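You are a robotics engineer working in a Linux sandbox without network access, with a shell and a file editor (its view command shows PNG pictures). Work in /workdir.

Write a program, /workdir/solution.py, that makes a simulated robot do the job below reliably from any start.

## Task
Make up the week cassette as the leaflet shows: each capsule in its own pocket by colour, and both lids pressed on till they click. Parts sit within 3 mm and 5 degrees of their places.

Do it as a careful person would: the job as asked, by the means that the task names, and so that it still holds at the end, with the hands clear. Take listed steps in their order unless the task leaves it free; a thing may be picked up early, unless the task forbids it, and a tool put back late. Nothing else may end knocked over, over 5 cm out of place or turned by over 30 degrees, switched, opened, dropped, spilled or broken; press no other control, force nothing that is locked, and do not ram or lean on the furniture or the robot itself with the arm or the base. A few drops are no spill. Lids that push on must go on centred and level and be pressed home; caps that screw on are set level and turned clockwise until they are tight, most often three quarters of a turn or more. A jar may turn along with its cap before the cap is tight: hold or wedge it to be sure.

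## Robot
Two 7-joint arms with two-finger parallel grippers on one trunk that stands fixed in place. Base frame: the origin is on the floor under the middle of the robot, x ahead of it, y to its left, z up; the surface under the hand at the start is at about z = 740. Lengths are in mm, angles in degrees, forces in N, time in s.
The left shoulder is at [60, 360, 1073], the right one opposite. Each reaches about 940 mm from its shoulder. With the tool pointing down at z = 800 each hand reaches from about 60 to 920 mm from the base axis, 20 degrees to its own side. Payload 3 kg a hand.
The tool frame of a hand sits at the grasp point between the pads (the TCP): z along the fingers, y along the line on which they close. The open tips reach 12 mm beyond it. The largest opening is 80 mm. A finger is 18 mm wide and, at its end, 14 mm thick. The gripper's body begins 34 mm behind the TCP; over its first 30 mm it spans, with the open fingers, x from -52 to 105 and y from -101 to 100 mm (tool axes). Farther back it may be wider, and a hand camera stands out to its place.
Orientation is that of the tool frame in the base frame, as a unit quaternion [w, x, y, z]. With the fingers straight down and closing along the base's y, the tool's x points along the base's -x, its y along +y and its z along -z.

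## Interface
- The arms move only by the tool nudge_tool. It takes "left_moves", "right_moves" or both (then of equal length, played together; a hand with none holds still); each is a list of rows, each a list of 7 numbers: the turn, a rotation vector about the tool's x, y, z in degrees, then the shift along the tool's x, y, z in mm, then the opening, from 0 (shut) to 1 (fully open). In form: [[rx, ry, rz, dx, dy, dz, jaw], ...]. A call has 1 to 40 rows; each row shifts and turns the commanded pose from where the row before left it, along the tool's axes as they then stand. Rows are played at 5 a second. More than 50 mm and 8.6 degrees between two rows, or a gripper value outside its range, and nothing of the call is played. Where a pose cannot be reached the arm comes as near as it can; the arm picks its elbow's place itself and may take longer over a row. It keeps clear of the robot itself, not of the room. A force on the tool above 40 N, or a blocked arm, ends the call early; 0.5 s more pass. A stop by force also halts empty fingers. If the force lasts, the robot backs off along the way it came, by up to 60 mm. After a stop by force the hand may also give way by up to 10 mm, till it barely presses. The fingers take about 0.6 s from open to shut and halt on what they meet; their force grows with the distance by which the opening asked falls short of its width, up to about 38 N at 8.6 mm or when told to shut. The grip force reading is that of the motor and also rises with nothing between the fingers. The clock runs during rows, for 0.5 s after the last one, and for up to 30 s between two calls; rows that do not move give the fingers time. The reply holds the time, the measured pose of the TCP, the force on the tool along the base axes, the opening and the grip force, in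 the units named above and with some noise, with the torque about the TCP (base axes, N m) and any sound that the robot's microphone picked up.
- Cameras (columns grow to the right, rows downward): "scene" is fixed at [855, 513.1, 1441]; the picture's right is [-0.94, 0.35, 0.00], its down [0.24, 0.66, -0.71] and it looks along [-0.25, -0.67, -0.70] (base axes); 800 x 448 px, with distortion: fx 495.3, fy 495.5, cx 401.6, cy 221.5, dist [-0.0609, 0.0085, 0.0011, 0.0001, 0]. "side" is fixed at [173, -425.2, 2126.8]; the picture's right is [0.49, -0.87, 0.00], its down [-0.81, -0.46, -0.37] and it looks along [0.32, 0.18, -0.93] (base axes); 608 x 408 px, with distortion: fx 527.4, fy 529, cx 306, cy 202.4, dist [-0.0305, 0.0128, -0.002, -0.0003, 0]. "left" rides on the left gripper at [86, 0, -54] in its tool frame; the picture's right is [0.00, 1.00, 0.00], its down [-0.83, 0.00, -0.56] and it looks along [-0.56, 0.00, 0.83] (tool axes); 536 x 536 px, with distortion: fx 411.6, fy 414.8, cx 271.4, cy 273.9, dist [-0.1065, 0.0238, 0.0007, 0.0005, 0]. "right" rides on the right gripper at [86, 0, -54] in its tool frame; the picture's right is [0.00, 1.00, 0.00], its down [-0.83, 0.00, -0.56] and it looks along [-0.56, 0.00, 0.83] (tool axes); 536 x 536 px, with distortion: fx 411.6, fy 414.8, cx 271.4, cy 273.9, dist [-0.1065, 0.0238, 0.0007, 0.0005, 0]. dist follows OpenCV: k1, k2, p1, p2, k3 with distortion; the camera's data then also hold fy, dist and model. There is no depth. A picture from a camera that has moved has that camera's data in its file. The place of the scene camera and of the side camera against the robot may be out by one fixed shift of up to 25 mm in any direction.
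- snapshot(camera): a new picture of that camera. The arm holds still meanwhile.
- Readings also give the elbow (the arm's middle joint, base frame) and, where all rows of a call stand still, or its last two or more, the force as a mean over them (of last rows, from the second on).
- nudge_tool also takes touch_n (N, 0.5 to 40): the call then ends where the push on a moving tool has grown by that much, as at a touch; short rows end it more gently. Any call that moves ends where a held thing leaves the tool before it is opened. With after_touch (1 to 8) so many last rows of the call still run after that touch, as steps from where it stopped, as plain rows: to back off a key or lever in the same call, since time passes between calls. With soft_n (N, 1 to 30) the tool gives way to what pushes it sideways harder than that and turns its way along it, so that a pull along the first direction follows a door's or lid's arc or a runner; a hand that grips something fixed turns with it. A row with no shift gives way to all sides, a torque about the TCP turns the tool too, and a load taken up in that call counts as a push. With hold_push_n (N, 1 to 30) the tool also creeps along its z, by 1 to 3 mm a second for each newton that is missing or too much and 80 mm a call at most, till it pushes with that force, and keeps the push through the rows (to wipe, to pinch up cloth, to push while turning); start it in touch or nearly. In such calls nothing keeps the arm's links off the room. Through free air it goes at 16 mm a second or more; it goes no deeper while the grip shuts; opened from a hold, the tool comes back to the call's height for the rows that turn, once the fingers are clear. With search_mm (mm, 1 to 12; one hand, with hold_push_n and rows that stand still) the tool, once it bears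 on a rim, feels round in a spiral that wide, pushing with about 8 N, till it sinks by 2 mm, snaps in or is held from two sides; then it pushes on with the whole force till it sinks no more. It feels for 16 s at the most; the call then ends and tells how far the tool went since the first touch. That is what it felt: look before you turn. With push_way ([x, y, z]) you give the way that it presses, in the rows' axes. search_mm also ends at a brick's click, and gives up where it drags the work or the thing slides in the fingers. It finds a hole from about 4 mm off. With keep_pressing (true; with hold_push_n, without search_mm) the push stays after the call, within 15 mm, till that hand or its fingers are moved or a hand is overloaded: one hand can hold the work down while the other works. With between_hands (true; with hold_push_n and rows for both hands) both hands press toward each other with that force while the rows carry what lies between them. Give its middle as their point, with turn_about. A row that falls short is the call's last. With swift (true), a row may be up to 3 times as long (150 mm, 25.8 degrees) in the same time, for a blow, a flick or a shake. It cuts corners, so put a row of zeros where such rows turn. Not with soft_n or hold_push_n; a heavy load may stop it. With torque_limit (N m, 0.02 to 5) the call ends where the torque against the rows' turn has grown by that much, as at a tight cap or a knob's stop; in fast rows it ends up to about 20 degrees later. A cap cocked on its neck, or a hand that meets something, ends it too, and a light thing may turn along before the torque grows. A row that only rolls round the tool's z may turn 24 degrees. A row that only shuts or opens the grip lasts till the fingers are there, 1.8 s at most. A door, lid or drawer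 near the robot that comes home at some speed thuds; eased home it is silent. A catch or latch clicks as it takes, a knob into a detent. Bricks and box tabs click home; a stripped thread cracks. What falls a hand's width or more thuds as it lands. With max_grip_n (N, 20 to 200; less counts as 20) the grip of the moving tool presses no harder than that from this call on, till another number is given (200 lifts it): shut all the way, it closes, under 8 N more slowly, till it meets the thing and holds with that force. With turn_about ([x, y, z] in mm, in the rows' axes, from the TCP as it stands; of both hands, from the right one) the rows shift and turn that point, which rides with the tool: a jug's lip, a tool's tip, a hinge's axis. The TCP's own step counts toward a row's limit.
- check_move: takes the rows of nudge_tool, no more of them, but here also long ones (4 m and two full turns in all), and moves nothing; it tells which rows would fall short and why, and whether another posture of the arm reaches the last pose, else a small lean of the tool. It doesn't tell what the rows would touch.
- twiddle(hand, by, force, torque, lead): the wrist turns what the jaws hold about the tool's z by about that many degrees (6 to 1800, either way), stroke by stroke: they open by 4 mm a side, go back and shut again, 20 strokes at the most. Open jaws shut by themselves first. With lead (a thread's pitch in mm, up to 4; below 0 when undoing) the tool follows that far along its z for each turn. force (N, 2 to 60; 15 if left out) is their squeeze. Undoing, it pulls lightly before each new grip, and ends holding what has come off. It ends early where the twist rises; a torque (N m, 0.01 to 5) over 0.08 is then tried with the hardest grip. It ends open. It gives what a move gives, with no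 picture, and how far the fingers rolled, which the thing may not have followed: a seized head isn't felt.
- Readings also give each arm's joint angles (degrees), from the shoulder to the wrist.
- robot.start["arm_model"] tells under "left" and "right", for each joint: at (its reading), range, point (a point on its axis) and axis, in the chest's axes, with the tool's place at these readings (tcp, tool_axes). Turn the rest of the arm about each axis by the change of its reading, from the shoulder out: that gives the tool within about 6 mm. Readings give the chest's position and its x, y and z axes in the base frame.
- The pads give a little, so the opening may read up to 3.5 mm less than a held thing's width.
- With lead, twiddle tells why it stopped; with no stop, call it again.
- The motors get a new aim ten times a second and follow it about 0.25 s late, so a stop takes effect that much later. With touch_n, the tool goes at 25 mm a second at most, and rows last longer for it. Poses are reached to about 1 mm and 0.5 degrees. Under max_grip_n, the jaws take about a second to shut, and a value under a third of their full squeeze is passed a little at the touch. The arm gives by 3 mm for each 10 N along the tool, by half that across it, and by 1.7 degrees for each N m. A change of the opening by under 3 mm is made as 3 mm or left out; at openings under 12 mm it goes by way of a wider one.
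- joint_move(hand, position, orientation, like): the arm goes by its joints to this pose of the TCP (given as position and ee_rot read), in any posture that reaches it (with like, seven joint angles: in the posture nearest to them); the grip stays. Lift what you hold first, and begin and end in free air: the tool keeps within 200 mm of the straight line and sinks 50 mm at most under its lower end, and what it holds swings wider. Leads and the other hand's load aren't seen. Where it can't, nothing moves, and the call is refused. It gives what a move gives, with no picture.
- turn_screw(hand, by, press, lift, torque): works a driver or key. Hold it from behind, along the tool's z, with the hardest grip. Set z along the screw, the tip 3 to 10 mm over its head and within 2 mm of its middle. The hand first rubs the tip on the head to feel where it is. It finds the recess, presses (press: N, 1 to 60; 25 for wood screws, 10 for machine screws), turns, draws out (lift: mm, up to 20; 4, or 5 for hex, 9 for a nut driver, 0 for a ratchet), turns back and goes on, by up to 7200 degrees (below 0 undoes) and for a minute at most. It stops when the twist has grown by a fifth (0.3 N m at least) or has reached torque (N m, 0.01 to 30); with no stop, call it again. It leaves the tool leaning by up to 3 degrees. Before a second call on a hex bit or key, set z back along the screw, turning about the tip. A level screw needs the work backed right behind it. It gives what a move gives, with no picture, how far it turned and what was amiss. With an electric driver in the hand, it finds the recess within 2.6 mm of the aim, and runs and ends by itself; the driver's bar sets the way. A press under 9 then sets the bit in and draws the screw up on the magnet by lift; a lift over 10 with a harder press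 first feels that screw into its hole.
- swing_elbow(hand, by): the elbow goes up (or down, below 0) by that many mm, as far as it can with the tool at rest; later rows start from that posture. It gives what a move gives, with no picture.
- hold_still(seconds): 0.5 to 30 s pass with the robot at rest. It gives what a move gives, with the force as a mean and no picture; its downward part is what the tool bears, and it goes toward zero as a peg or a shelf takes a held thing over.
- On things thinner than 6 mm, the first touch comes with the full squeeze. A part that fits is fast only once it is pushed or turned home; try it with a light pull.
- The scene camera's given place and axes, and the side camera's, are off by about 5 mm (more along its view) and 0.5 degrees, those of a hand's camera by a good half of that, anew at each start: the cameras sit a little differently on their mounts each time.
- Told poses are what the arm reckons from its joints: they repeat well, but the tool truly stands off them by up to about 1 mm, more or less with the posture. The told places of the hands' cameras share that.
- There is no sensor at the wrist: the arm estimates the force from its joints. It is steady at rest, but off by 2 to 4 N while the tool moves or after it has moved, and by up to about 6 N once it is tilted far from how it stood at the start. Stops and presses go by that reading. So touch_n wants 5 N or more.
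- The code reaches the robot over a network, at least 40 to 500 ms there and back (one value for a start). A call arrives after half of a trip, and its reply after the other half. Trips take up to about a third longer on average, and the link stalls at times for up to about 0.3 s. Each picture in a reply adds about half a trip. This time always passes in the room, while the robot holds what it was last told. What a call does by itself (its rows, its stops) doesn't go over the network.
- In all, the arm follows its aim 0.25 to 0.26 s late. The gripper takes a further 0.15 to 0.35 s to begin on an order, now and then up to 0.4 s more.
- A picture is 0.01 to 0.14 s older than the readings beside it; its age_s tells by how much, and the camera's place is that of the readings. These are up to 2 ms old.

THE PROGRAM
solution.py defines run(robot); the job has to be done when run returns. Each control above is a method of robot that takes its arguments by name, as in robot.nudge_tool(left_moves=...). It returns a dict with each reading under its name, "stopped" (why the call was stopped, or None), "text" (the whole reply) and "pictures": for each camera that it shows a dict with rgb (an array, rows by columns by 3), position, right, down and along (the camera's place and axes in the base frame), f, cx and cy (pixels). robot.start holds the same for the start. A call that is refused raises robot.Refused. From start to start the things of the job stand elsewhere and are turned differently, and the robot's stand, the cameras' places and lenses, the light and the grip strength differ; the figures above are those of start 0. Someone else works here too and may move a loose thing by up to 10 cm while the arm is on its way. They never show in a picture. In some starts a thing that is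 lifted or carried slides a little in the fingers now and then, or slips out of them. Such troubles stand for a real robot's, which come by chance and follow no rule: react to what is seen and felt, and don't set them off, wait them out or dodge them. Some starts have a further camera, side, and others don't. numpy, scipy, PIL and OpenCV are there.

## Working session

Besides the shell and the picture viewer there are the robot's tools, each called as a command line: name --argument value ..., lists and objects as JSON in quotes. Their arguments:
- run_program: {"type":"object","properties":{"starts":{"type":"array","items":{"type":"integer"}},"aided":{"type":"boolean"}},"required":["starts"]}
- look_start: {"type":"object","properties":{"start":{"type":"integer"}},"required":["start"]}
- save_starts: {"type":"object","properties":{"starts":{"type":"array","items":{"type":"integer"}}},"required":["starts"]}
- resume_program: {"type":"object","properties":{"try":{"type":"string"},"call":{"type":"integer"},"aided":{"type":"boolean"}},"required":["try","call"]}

Start 0 reads:
time_s: 0.0
left_position: [563.7, 231.5, 1013.7]
left_ee_rot: [0.0, 0.0, 1.0, 0.0]
left_force: [0.0, 0.0, 0.0]
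left_torque: [0.0, 0.0, 0.0]
left_width: 80.0
left_gripper_force: 0.1
left_joint angles: [8.7, -0.9, 5.6, 128.6, 0.1, 52.2, 14.2]
left_elbow: [135.0, 340.0, 1390.0]
right_position: [637.3, -266.0, 1054.8]
right_ee_rot: [0.0, 0.0, 1.0, 0.0]
right_force: [0.0, 0.0, 0.0]
right_torque: [0.0, 0.0, 0.0]
right_width: 80.0
right_gripper_force: 0.1
right_joint angles: [5.3, 7.2, 4.1, 111.9, -0.6, 60.9, 9.7]
right_elbow: [179.9, -343.0, 1376.0]
chest position: [-0.1, -0.1, 1072.9]
chest axes: [[1.0, 0.0, 0.0], [0.0, 1.0, 0.0], [0.0, 0.0, 1.0]]
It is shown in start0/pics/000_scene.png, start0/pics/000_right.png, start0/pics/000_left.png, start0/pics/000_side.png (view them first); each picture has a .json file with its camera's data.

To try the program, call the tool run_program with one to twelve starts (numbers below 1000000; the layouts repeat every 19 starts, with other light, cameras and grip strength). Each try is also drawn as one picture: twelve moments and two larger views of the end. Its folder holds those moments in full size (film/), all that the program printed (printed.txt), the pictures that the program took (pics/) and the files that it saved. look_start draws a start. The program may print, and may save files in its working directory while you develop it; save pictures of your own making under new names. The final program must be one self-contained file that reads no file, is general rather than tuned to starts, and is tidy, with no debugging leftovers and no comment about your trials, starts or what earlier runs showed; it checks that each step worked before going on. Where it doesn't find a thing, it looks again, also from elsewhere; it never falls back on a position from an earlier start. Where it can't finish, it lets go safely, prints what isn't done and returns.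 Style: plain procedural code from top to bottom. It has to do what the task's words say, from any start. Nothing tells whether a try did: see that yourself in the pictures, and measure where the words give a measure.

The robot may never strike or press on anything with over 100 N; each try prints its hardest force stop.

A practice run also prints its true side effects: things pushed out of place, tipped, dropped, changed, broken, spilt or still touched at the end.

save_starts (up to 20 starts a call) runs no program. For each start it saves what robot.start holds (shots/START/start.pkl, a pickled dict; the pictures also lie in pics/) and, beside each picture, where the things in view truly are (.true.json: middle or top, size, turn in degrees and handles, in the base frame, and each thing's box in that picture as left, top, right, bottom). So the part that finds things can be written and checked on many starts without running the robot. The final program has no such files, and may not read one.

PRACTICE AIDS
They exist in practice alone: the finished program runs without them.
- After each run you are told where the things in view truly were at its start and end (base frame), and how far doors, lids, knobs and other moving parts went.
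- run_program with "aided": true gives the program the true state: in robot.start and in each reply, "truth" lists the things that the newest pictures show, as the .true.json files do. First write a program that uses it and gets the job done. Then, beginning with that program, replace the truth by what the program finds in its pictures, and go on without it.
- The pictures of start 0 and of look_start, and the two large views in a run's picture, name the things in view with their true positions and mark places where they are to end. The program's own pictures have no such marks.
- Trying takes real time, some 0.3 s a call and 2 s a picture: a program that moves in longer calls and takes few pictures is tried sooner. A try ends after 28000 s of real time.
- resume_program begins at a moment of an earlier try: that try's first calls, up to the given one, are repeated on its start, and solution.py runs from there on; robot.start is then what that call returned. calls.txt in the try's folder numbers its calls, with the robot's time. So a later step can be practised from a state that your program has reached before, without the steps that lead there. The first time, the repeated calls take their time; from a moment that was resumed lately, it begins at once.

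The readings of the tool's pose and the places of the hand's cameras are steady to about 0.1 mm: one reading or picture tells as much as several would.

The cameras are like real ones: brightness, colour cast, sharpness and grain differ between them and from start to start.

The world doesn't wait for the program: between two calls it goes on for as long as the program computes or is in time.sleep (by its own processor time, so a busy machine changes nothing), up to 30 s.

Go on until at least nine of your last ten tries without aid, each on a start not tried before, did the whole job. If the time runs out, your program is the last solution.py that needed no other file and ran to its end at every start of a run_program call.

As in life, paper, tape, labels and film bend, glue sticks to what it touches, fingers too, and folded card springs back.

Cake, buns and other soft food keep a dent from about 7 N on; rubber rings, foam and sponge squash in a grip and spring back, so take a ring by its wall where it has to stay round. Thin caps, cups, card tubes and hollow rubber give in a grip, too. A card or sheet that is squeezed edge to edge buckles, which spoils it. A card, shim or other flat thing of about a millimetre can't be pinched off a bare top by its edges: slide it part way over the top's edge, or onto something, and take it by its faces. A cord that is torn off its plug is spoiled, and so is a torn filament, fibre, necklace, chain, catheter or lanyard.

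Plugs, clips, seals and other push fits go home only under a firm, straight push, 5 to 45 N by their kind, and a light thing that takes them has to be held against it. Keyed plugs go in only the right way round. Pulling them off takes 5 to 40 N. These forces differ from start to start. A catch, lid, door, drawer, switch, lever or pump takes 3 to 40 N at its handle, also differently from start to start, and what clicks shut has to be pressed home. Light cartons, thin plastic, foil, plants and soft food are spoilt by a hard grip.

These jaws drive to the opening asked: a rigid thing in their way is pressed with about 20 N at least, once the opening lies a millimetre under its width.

```bash
cd /workdir; ls -laR . | head -50; cat start0/pics/*.json; nproc; free -g; python3 -c "import cv2, scipy, numpy; print(cv2.__version__, scipy.__version__, numpy.__version__)"; python3 --version
```

```text
.:
total 16
drwxr-xr-x  4 agent agent 4096 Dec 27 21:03 .
drwxr-xr-x 22 root  root  4096 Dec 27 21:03 ..
drwxr-xr-x  2 agent agent 4096 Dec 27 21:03 pics
drwxr-xr-x  3 agent agent 4096 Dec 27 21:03 start0

./pics:
total 8
drwxr-xr-x 2 agent agent 4096 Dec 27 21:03 .
drwxr-xr-x 4 agent agent 4096 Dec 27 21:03 ..

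./start0:
total 12
drwxr-xr-x 3 agent agent 4096 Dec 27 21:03 .
drwxr-xr-x 4 agent agent 4096 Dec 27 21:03 ..
drwxr-xr-x 2 agent agent 4096 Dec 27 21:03 pics

./start0/pics:
total 1640
drwxr-xr-x 2 agent agent   4096 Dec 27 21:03 .
drwxr-xr-x 3 agent agent   4096 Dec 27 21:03 ..
-rw-r--r-- 1 agent agent    272 Jan  1  1970 000_left.json
-rw-r--r-- 1 agent agent 287495 Jan  1  1970 000_left.png
-rw-r--r-- 1 agent agent    272 Jan  1  1970 000_right.json
-rw-r--r-- 1 agent agent 388714 Jan  1  1970 000_right.png
-rw-r--r-- 1 agent agent    274 Jan  1  1970 000_scene.json
-rw-r--r-- 1 agent agent 569335 Jan  1  1970 000_scene.png
-rw-r--r-- 1 agent agent    276 Jan  1  1970 000_side.json
-rw-r--r-- 1 agent agent 402385 Jan  1  1970 000_side.png
{"position": [477.2, 232.6, 1067.2], "right": [0.0005, 1.0, -0.0014], "down": [0.8267, 0.0004, 0.5628], "along": [0.5628, -0.0015, -0.8267], "f": 411.6, "cx": 271.4, "cy": 273.9, "fy": 414.8, "dist": [-0.1065, 0.0238, 0.0007, 0.0005, 0], "model": "radial", "age_s": 0.031}{"position": [551.2, -265.5, 1109.3], "right": [0.0006, 1.0, -0.0013], "down": [0.8265, 0.0002, 0.5628], "along": [0.5628, -0.0014, -0.8265], "f": 411.6, "cx": 271.4, "cy": 273.9, "fy": 414.8, "dist": [-0.1065, 0.0238, 0.0007, 0.0005, 0], "model": "radial", "age_s": 0.03}{"position": [855.0, 513.1, 1441.0], "right": [-0.9379, 0.3468, 0.0], "down": [0.2441, 0.6602, -0.7103], "along": [-0.2464, -0.6663, -0.7039], "f": 495.3, "cx": 401.6, "cy": 221.5, "fy": 495.5, "dist": [-0.0609, 0.0085, 0.0011, 0.0001, 0], "model": "radial", "age_s": 0.046}{"position": [173.0, -425.2, 2126.8], "right": [0.4915, -0.8709, 0.0], "down": [-0.8093, -0.4567, -0.3693], "along": [0.3216, 0.1815, -0.9293], "f": 527.4, "cx": 306.0, "cy": 202.4, "fy": 529.0, "dist": [-0.0305, 0.0128, -0.002, -0.0003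, 0], "model": "radial", "age_s": 0.052}2
               total        used        free      shared  buff/cache   available
Mem:               3           0           3           0           0           3
Swap:              0           0           0
4.12.0 1.16.1 2.3.5
Python 3.13.15
```

View /workdir/start0/pics/000_scene.png

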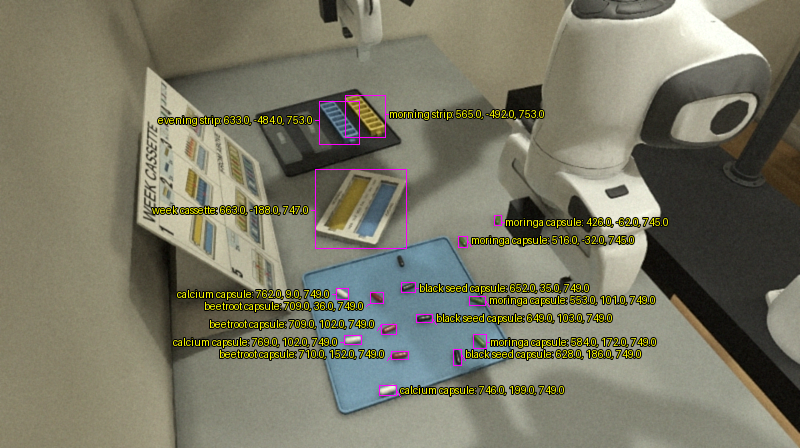

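View /workdir/start0/pics/000_right.png

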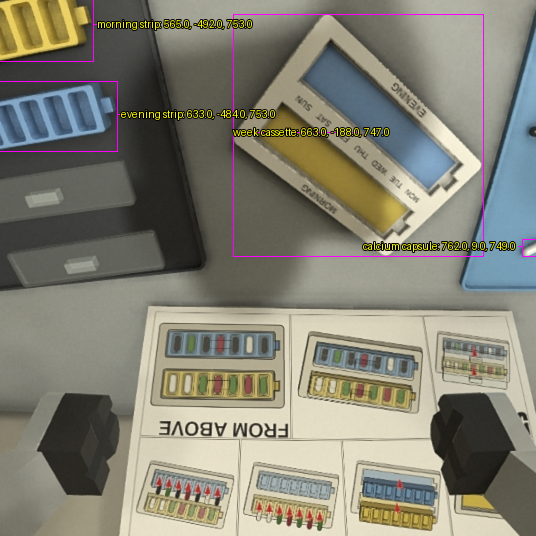

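View /workdir/start0/pics/000_left.png

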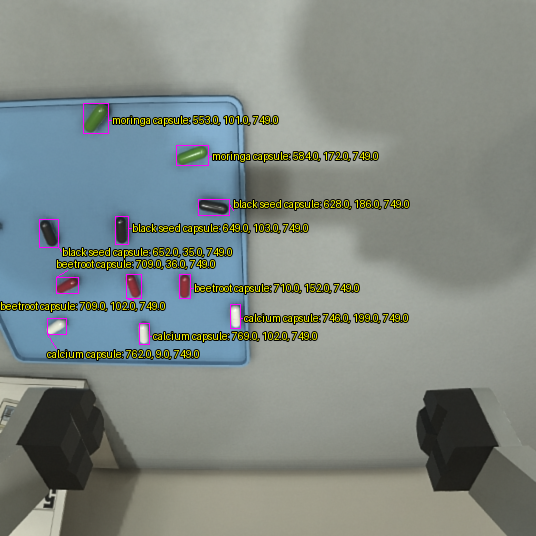

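View /workdir/start0/pics/000_side.png

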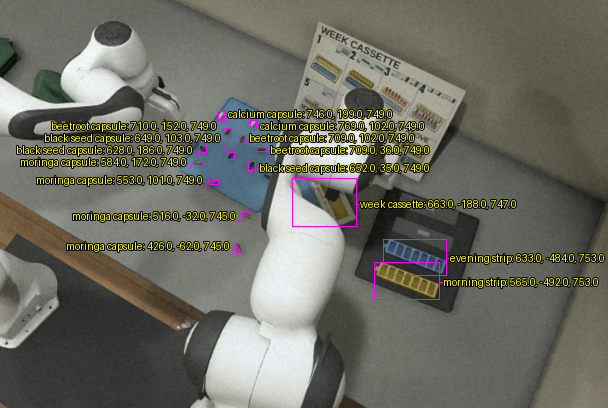

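save_starts --starts '[0,1,2,3,4,5,6,7,8,9,10,11,12,13,14,15,16,17,18,19]'

```text
shots/0: start.pkl, pics/000_scene.true.json, pics/000_right.true.json, pics/000_left.true.json, pics/000_side.true.json
shots/1: start.pkl, pics/000_scene.true.json, pics/000_right.true.json, pics/000_left.true.json, pics/000_side.true.json
shots/2: start.pkl, pics/000_scene.true.json, pics/000_right.true.json, pics/000_left.true.json, pics/000_side.true.json
shots/3: start.pkl, pics/000_scene.true.json, pics/000_right.true.json, pics/000_left.true.json, pics/000_side.true.json
shots/4: start.pkl, pics/000_scene.true.json, pics/000_right.true.json, pics/000_left.true.json, pics/000_side.true.json
shots/5: start.pkl, pics/000_scene.true.json, pics/000_right.true.json, pics/000_left.true.json, pics/000_side.true.json
shots/6: start.pkl, pics/000_scene.true.json, pics/000_right.true.json, pics/000_left.true.json, pics/000_side.true.json
shots/7: start.pkl, pics/000_scene.true.json, pics/000_right.true.json, pics/000_left.true.json, pics/000_side.true.json
shots/8: start.pkl, pics/000_scene.true.json, pics/000_right.true.json, pics/000_left.true.json, pics/000_side.true.json
shots/9: start.pkl, pics/000_scene.true.json, pics/000_right.true.json, pics/000_left.true.json, pics/000_side.true.json
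shots/10: start.pkl, pics/000_scene.true.json, pics/000_right.true.json, pics/000_left.true.json, pics/000_side.true.json
shots/11: start.pkl, pics/000_scene.true.json, pics/000_right.true.json, pics/000_left.true.json, pics/000_side.true.json
shots/12: start.pkl, pics/000_scene.true.json, pics/000_right.true.json, pics/000_left.true.json, pics/000_side.true.json
shots/13: start.pkl, pics/000_scene.true.json, pics/000_right.true.json, pics/000_left.true.json, pics/000_side.true.json
shots/14: start.pkl, pics/000_scene.true.json, pics/000_right.true.json, pics/000_left.true.json, pics/000_side.true.json
shots/15: start.pkl, pics/000_scene.true.json, pics/000_right.true.json, pics/000_left.true.json, pics/000_side.true.json
shots/16: start.pkl, pics/000_scene.true.json, pics/000_right.true.json, pics/000_left.true.json, pics/000_side.true.json
shots/17: start.pkl, pics/000_scene.true.json, pics/000_right.true.json, pics/000_left.true.json, pics/000_side.true.json
shots/18: start.pkl, pics/000_scene.true.json, pics/000_right.true.json, pics/000_left.true.json, pics/000_side.true.json
shots/19: start.pkl, pics/000_scene.true.json, pics/000_right.true.json, pics/000_left.true.json, pics/000_side.true.json
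```

```bash
cd /workdir; ls -R shots/0 shots/1; for c in scene right left side; do cat shots/0/pics/000_$c.true.json; echo; done; python3 -c "
import pickle
s=pickle.load(open('shots/0/start.pkl','rb'))
for k,v in s.items():
    if k=='pictures':
        for c,p in v.items(): print(c,{a:(b if a!='rgb' else b.shape) for a,b in p.items()})
    else: print(k,':',v)
"
```

```text
shots/0:
pics
start.pkl

shots/0/pics:
000_left.json
000_left.png
000_left.true.json
000_right.json
000_right.png
000_right.true.json
000_scene.json
000_scene.png
000_scene.true.json
000_side.json
000_side.png
000_side.true.json

shots/1:
pics
start.pkl

shots/1/pics:
000_left.json
000_left.png
000_left.true.json
000_right.json
000_right.png
000_right.true.json
000_scene.json
000_scene.png
000_scene.true.json
000_side.json
000_side.png
000_side.true.json
{"time_s": 0.0, "things": [{"name": "week cassette", "centre": [663.0, -188.0, 747.0], "size": [192.0, 124.0, 14.0], "yaw": -128.0, "tilt": 0, "foot_top_z": [740.0, 754.0], "box": [315, 169, 406, 248]}, {"name": "morning strip", "centre": [565.0, -492.0, 753.0], "size": [168.0, 38.0, 18.0], "yaw": -83.0, "tilt": 0, "foot_top_z": [744.0, 762.0], "box": [345, 95, 385, 137]}, {"name": "moringa capsule", "centre": [553.0, 101.0, 749.0], "size": [25.0, 10.0, 10.0], "yaw": 134.0, "tilt": 2, "foot_top_z": [744.0, 755.0], "box": [469, 296, 485, 305]}, {"name": "beetroot capsule", "centre": [709.0, 102.0, 749.0], "size": [25.0, 10.0, 10.0], "yaw": 7.0, "tilt": 0, "foot_top_z": [744.0, 754.0], "box": [381, 324, 396, 334]}, {"name": "moringa capsule", "centre": [426.0, -62.0, 745.0], "size": [25.0, 10.0, 10.0], "yaw": 52.0, "tilt": 0, "foot_top_z": [740.0, 750.0], "box": [494, 215, 501, 225]}, {"name": "beetroot capsule", "centre": [709.0, 36.0, 749.0], "size":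 [25.0, 10.0, 10.0], "yaw": 118.0, "tilt": 0, "foot_top_z": [744.0, 754.0], "box": [370, 292, 383, 303]}, {"name": "moringa capsule", "centre": [516.0, -32.0, 745.0], "size": [25.0, 10.0, 10.0], "yaw": -88.0, "tilt": 0, "foot_top_z": [740.0, 750.0], "box": [458, 236, 467, 247]}, {"name": "calcium capsule", "centre": [769.0, 102.0, 749.0], "size": [25.0, 10.0, 10.0], "yaw": -7.0, "tilt": 0, "foot_top_z": [744.0, 754.0], "box": [344, 335, 361, 344]}, {"name": "calcium capsule", "centre": [762.0, 9.0, 749.0], "size": [25.0, 10.0, 10.0], "yaw": 123.0, "tilt": 0, "foot_top_z": [744.0, 754.0], "box": [336, 288, 348, 299]}, {"name": "evening strip", "centre": [633.0, -484.0, 753.0], "size": [168.0, 38.0, 18.0], "yaw": -83.0, "tilt": 0, "foot_top_z": [744.0, 762.0], "box": [319, 101, 359, 144]}, {"name": "black seed capsule", "centre": [628.0, 186.0, 749.0], "size": [25.0, 10.0, 10.0], "yaw": 77.0, "tilt": 0, "foot_top_z": [744.0, 754.0], "box": [453, 349, 461, 365]}, {"name": "calcium capsule", "centre": [746.0, 199.0, 749.0], "size": [25.0, 10.0, 10.0], "yaw": 0.0, "tilt": 0, "foot_top_z": [744.0, 754.0], "box": [379, 385, 396, 395]}, {"name": "black seed capsule", "centre": [649.0, 103.0, 749.0], "size": [25.0, 10.0, 10.0], "yaw": -7.0, "tilt": 0, "foot_top_z": [744.0, 754.0], "box": [416, 314, 432, 322]}, {"name": "beetroot capsule", "centre": [710.0, 152.0, 749.0], "size": [25.0, 10.0, 10.0], "yaw": -7.0, "tilt": 0, "foot_top_z": [744.0, 754.0], "box": [391, 351, 408, 359]}, {"name": "black seed capsule", "centre": [652.0, 35.0, 749.0], "size": [25.0, 10.0, 10.0], "yaw": 5.0, "tilt": 0, "foot_top_z": [744.0, 754.0], "box": [401, 282, 415, 292]}, {"name": "moringa capsule", "centre": [584.0, 172.0, 749.0], "size": [25.0, 10.0, 10.0], "yaw": 109.0, "tilt": 0, "foot_top_z": [744.0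, 754.0], "box": [473, 334, 486, 348]}]}
{"time_s": 0.0, "things": [{"name": "week cassette", "centre": [663.0, -188.0, 747.0], "size": [192.0, 124.0, 14.0], "yaw": -128.0, "tilt": 0, "foot_top_z": [740.0, 754.0], "box": [233, 14, 483, 256]}, {"name": "morning strip", "centre": [565.0, -492.0, 753.0], "size": [168.0, 38.0, 18.0], "yaw": -83.0, "tilt": 0, "foot_top_z": [744.0, 762.0], "box": [-6, -7, 93, 61]}, {"name": "moringa capsule", "centre": [553.0, 101.0, 749.0], "size": [25.0, 10.0, 10.0], "yaw": 134.0, "tilt": 2, "foot_top_z": [744.0, 755.0]}, {"name": "beetroot capsule", "centre": [709.0, 102.0, 749.0], "size": [25.0, 10.0, 10.0], "yaw": 7.0, "tilt": 0, "foot_top_z": [744.0, 754.0]}, {"name": "moringa capsule", "centre": [426.0, -62.0, 745.0], "size": [25.0, 10.0, 10.0], "yaw": 52.0, "tilt": 0, "foot_top_z": [740.0, 750.0]}, {"name": "beetroot capsule", "centre": [709.0, 36.0, 749.0], "size": [25.0, 10.0, 10.0], "yaw": 118.0, "tilt": 0, "foot_top_z": [744.0, 754.0]}, {"name": "moringa capsule", "centre": [516.0, -32.0, 745.0], "size": [25.0, 10.0, 10.0], "yaw": -88.0, "tilt": 0, "foot_top_z": [740.0, 750.0]}, {"name": "calcium capsule", "centre": [769.0, 102.0, 749.0], "size": [25.0, 10.0, 10.0], "yaw": -7.0, "tilt": 0, "foot_top_z": [744.0, 754.0]}, {"name": "calcium capsule", "centre": [762.0, 9.0, 749.0], "size": [25.0, 10.0, 10.0], "yaw": 123.0, "tilt": 0, "foot_top_z": [744.0, 754.0], "box": [522, 239, 547, 256]}, {"name": "evening strip", "centre": [633.0, -484.0, 753.0], "size": [168.0, 38.0, 18.0], "yaw": -83.0, "tilt": 0, "foot_top_z": [744.0, 762.0], "box": [-10, 81, 117, 151]}, {"name": "black seed capsule", "centre": [628.0, 186.0, 749.0], "size": [25.0, 10.0, 10.0], "yaw": 77.0, "tilt": 0, "foot_top_z": [744.0, 754.0]}, {"name": "calcium capsule", "centre":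 [746.0, 199.0, 749.0], "size": [25.0, 10.0, 10.0], "yaw": 0.0, "tilt": 0, "foot_top_z": [744.0, 754.0]}, {"name": "black seed capsule", "centre": [649.0, 103.0, 749.0], "size": [25.0, 10.0, 10.0], "yaw": -7.0, "tilt": 0, "foot_top_z": [744.0, 754.0]}, {"name": "beetroot capsule", "centre": [710.0, 152.0, 749.0], "size": [25.0, 10.0, 10.0], "yaw": -7.0, "tilt": 0, "foot_top_z": [744.0, 754.0]}, {"name": "black seed capsule", "centre": [652.0, 35.0, 749.0], "size": [25.0, 10.0, 10.0], "yaw": 5.0, "tilt": 0, "foot_top_z": [744.0, 754.0]}, {"name": "moringa capsule", "centre": [584.0, 172.0, 749.0], "size": [25.0, 10.0, 10.0], "yaw": 109.0, "tilt": 0, "foot_top_z": [744.0, 754.0]}]}
{"time_s": 0.0, "things": [{"name": "week cassette", "centre": [663.0, -188.0, 747.0], "size": [192.0, 124.0, 14.0], "yaw": -128.0, "tilt": 0, "foot_top_z": [740.0, 754.0]}, {"name": "morning strip", "centre": [565.0, -492.0, 753.0], "size": [168.0, 38.0, 18.0], "yaw": -83.0, "tilt": 0, "foot_top_z": [744.0, 762.0]}, {"name": "moringa capsule", "centre": [553.0, 101.0, 749.0], "size": [25.0, 10.0, 10.0], "yaw": 134.0, "tilt": 2, "foot_top_z": [744.0, 755.0], "box": [83, 103, 108, 133]}, {"name": "beetroot capsule", "centre": [709.0, 102.0, 749.0], "size": [25.0, 10.0, 10.0], "yaw": 7.0, "tilt": 0, "foot_top_z": [744.0, 754.0], "box": [126, 274, 141, 298]}, {"name": "moringa capsule", "centre": [426.0, -62.0, 745.0], "size": [25.0, 10.0, 10.0], "yaw": 52.0, "tilt": 0, "foot_top_z": [740.0, 750.0]}, {"name": "beetroot capsule", "centre": [709.0, 36.0, 749.0], "size": [25.0, 10.0, 10.0], "yaw": 118.0, "tilt": 0, "foot_top_z": [744.0, 754.0], "box": [56, 277, 78, 293]}, {"name": "moringa capsule", "centre": [516.0, -32.0, 745.0], "size": [25.0, 10.0, 10.0], "yaw": -88.0, "tilt": 0, "foot_top_z": [740.0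, 750.0]}, {"name": "calcium capsule", "centre": [769.0, 102.0, 749.0], "size": [25.0, 10.0, 10.0], "yaw": -7.0, "tilt": 0, "foot_top_z": [744.0, 754.0], "box": [139, 323, 149, 344]}, {"name": "calcium capsule", "centre": [762.0, 9.0, 749.0], "size": [25.0, 10.0, 10.0], "yaw": 123.0, "tilt": 0, "foot_top_z": [744.0, 754.0], "box": [47, 318, 66, 334]}, {"name": "evening strip", "centre": [633.0, -484.0, 753.0], "size": [168.0, 38.0, 18.0], "yaw": -83.0, "tilt": 0, "foot_top_z": [744.0, 762.0]}, {"name": "black seed capsule", "centre": [628.0, 186.0, 749.0], "size": [25.0, 10.0, 10.0], "yaw": 77.0, "tilt": 0, "foot_top_z": [744.0, 754.0], "box": [198, 199, 229, 215]}, {"name": "calcium capsule", "centre": [746.0, 199.0, 749.0], "size": [25.0, 10.0, 10.0], "yaw": 0.0, "tilt": 0, "foot_top_z": [744.0, 754.0], "box": [230, 304, 240, 328]}, {"name": "black seed capsule", "centre": [649.0, 103.0, 749.0], "size": [25.0, 10.0, 10.0], "yaw": -7.0, "tilt": 0, "foot_top_z": [744.0, 754.0], "box": [115, 216, 128, 244]}, {"name": "beetroot capsule", "centre": [710.0, 152.0, 749.0], "size": [25.0, 10.0, 10.0], "yaw": -7.0, "tilt": 0, "foot_top_z": [744.0, 754.0], "box": [179, 274, 190, 298]}, {"name": "black seed capsule", "centre": [652.0, 35.0, 749.0], "size": [25.0, 10.0, 10.0], "yaw": 5.0, "tilt": 0, "foot_top_z": [744.0, 754.0], "box": [39, 219, 58, 247]}, {"name": "moringa capsule", "centre": [584.0, 172.0, 749.0], "size": [25.0, 10.0, 10.0], "yaw": 109.0, "tilt": 0, "foot_top_z": [744.0, 754.0], "box": [176, 145, 208, 165]}]}
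{"time_s": 0.0, "things": [{"name": "week cassette", "centre": [663.0, -188.0, 747.0], "size": [192.0, 124.0, 14.0], "yaw": -128.0, "tilt": 0, "foot_top_z": [740.0, 754.0], "box": [292, 178, 356, 226]}, {"name": "morning strip", "centre": [565.0, -492.0, 753.0], "size": [168.0, 38.0, 18.0], "yaw": -83.0, "tilt": 0, "foot_top_z": [744.0, 762.0], "box": [374, 262, 439, 299]}, {"name": "moringa capsule", "centre": [553.0, 101.0, 749.0], "size": [25.0, 10.0, 10.0], "yaw": 134.0, "tilt": 2, "foot_top_z": [744.0, 755.0], "box": [209, 180, 218, 184]}, {"name": "beetroot capsule", "centre": [709.0, 102.0, 749.0], "size": [25.0, 10.0, 10.0], "yaw": 7.0, "tilt": 0, "foot_top_z": [744.0, 754.0], "box": [239, 135, 245, 143]}, {"name": "moringa capsule", "centre": [426.0, -62.0, 745.0], "size": [25.0, 10.0, 10.0], "yaw": 52.0, "tilt": 0, "foot_top_z": [740.0, 750.0], "box": [236, 243, 241, 252]}, {"name": "beetroot capsule", "centre": [709.0, 36.0, 749.0], "size": [25.0, 10.0, 10.0], "yaw": 118.0, "tilt": 0, "foot_top_z": [744.0, 754.0], "box": [257, 147, 266, 151]}, {"name": "moringa capsule", "centre": [516.0, -32.0, 745.0], "size": [25.0, 10.0, 10.0], "yaw": -88.0, "tilt": 0, "foot_top_z": [740.0, 750.0], "box": [242, 212, 251, 219]}, {"name": "calcium capsule", "centre": [769.0, 102.0, 749.0], "size": [25.0, 10.0, 10.0], "yaw": -7.0, "tilt": 0, "foot_top_z": [744.0, 754.0], "box": [250, 120, 256, 127]}, {"name": "calcium capsule", "centre": [762.0, 9.0, 749.0], "size": [25.0, 10.0, 10.0], "yaw": 123.0, "tilt": 0, "foot_top_z": [744.0, 754.0]}, {"name": "evening strip", "centre": [633.0, -484.0, 753.0], "size": [168.0, 38.0, 18.0], "yaw": -83.0, "tilt": 0, "foot_top_z": [744.0, 762.0], "box": [383, 239, 446, 275]}, {"name": "black seed capsule", "centre": [628.0, 186.0, 749.0], "size":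 [25.0, 10.0, 10.0], "yaw": 77.0, "tilt": 0, "foot_top_z": [744.0, 754.0], "box": [199, 145, 206, 152]}, {"name": "calcium capsule", "centre": [746.0, 199.0, 749.0], "size": [25.0, 10.0, 10.0], "yaw": 0.0, "tilt": 0, "foot_top_z": [744.0, 754.0], "box": [218, 111, 224, 120]}, {"name": "black seed capsule", "centre": [649.0, 103.0, 749.0], "size": [25.0, 10.0, 10.0], "yaw": -7.0, "tilt": 0, "foot_top_z": [744.0, 754.0], "box": [227, 152, 234, 159]}, {"name": "beetroot capsule", "centre": [710.0, 152.0, 749.0], "size": [25.0, 10.0, 10.0], "yaw": -7.0, "tilt": 0, "foot_top_z": [744.0, 754.0], "box": [223, 128, 231, 135]}, {"name": "black seed capsule", "centre": [652.0, 35.0, 749.0], "size": [25.0, 10.0, 10.0], "yaw": 5.0, "tilt": 0, "foot_top_z": [744.0, 754.0], "box": [248, 161, 255, 170]}, {"name": "moringa capsule", "centre": [584.0, 172.0, 749.0], "size": [25.0, 10.0, 10.0], "yaw": 109.0, "tilt": 0, "foot_top_z": [744.0, 754.0], "box": [193, 161, 202, 165]}]}
stopped : None
text : time_s: 0.0
left_position: [563.7, 231.5, 1013.7]
left_ee_rot: [0.0, 0.0, 1.0, 0.0]
left_force: [0.0, 0.0, 0.0]
left_torque: [0.0, 0.0, 0.0]
left_width: 80.0
left_gripper_force: 0.1
left_joint angles: [8.7, -0.9, 5.6, 128.6, 0.1, 52.2, 14.2]
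left_elbow: [135.0, 340.0, 1390.0]
right_position: [637.3, -266.0, 1054.8]
right_ee_rot: [0.0, 0.0, 1.0, 0.0]
right_force: [0.0, 0.0, 0.0]
right_torque: [0.0, 0.0, 0.0]
right_width: 80.0
right_gripper_force: 0.1
right_joint angles: [5.3, 7.2, 4.1, 111.9, -0.6, 60.9, 9.7]
right_elbow: [179.9, -343.0, 1376.0]
chest position: [-0.1, -0.1, 1072.9]
chest axes: [[1.0, 0.0, 0.0], [0.0, 1.0, 0.0], [0.0, 0.0, 1.0]]
time_s : 0.0
left_position : [563.7, 231.5, 1013.7]
left_ee_rot : [0.0, 0.0, 1.0, 0.0]
left_force : [0.0, 0.0, 0.0]
left_torque : [0.0, 0.0, 0.0]
left_width : 80.0
left_gripper_force : 0.1
left_joint angles : [8.7, -0.9, 5.6, 128.6, 0.1, 52.2, 14.2]
left_elbow : [135.0, 340.0, 1390.0]
right_position : [637.3, -266.0, 1054.8]
right_ee_rot : [0.0, 0.0, 1.0, 0.0]
right_force : [0.0, 0.0, 0.0]
right_torque : [0.0, 0.0, 0.0]
right_width : 80.0
right_gripper_force : 0.1
right_joint angles : [5.3, 7.2, 4.1, 111.9, -0.6, 60.9, 9.7]
right_elbow : [179.9, -343.0, 1376.0]
chest position : [-0.1, -0.1, 1072.9]
chest axes : [[1.0, 0.0, 0.0], [0.0, 1.0, 0.0], [0.0, 0.0, 1.0]]
scene {'position': array([ 855. ,  513.1, 1441. ]), 'right': array([-0.9379,  0.3468,  0.    ]), 'down': array([ 0.2441,  0.6602, -0.7103]), 'along': array([-0.2464, -0.6663, -0.7039]), 'f': 495.3, 'cx': 401.6, 'cy': 221.5, 'fy': 495.5, 'dist': array([-0.0609,  0.0085,  0.0011,  0.0001,  0.    ]), 'model': 'radial', 'age_s': 0.046, 'rgb': (448, 800, 3)}
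right {'position': array([ 551.2, -265.5, 1109.3]), 'right': array([ 6.0e-04,  1.0e+00, -1.3e-03]), 'down': array([8.265e-01, 2.000e-04, 5.628e-01]), 'along': array([ 0.5628, -0.0014, -0.8265]), 'f': 411.6, 'cx': 271.4, 'cy': 273.9, 'fy': 414.8, 'dist': array([-0.1065,  0.0238,  0.0007,  0.0005,  0.    ]), 'model': 'radial', 'age_s': 0.03, 'rgb': (536, 536, 3)}
left {'position': array([ 477.2,  232.6, 1067.2]), 'right': array([ 5.0e-04,  1.0e+00, -1.4e-03]), 'down': array([8.267e-01, 4.000e-04, 5.628e-01]), 'along': array([ 0.5628, -0.0015, -0.8267]), 'f': 411.6, 'cx': 271.4, 'cy': 273.9, 'fy': 414.8, 'dist': array([-0.1065,  0.0238,  0.0007,  0.0005,  0.    ]), 'model': 'radial', 'age_s': 0.031, 'rgb': (536, 536, 3)}
side {'position': array([ 173. , -425.2, 2126.8]), 'right': array([ 0.4915, -0.8709,  0.    ]), 'down': array([-0.8093, -0.4567, -0.3693]), 'along': array([ 0.3216,  0.1815, -0.9293]), 'f': 527.4, 'cx': 306.0, 'cy': 202.4, 'fy': 529.0, 'dist': array([-0.0305,  0.0128, -0.002 , -0.0003,  0.    ]), 'model': 'radial', 'age_s': 0.052, 'rgb': (408, 608, 3)}
arm_model : {'left': {'at': [8.72, -0.89, 5.57, 128.61, 0.12, 52.25, 14.18], 'range': [[-164.0, 164.0], [-99.0, 99.0], [-164.0, 164.0], [6.0, 174.0], [-164.0, 164.0], [-33.0, 179.0], [-209.0, 119.0]], 'point': [[60.0, 360.0, 0.0], [60.0, 360.0, 0.0], [55.2, 360.7, 316.0], [135.1, 340.4, 317.2], [478.4, 253.3, 147.5], [478.4, 253.3, 147.5], [563.8, 231.6, 40.6]], 'axis': [[0.0, 0.0, -1.0], [0.1515, 0.9885, 0.0], [0.0153, -0.0023, -0.9999], [0.2467, 0.9691, 0.0015], [-0.7667, 0.1942, 0.6119], [0.2455, 0.9694, -0.0001], [-0.0005, 0.0002, 1.0]], 'slides': [False, False, False, False, False, False, False], 'tcp': [563.8, 231.6, -59.4], 'tool_axes': [[-1.0, 0.0004, -0.0005], [0.0004, 1.0, -0.0002], [0.0005, -0.0002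, -1.0]]}, 'right': {'at': [5.3, 7.18, 4.11, 111.94, -0.59, 60.88, 9.7], 'range': [[-164.0, 164.0], [-99.0, 99.0], [-164.0, 164.0], [6.0, 174.0], [-164.0, 164.0], [-33.0, 179.0], [-209.0, 119.0]], 'point': [[60.0, -360.0, 0.0], [60.0, -360.0, 0.0], [99.3, -356.4, 313.5], [180.1, -342.9, 303.2], [550.5, -280.7, 188.6], [550.5, -280.7, 188.6], [637.3, -265.9, 81.6]], 'axis': [[0.0, 0.0, 1.0], [-0.0924, 0.9957, 0.0], [0.1244, 0.0115, 0.9922], [-0.1629, 0.9866, 0.0089], [0.8614, 0.1467, -0.4863], [-0.1679, 0.9858, 0.0], [0.0003, 0.0, -1.0]], 'slides': [False, False, False, False, False, False, False], 'tcp': [637.3, -265.9, -18.4], 'tool_axes': [[-1.0, 0.0006, -0.0003], [0.0006, 1.0, 0.0], [0.0003, 0.0, -1.0]]}}
```

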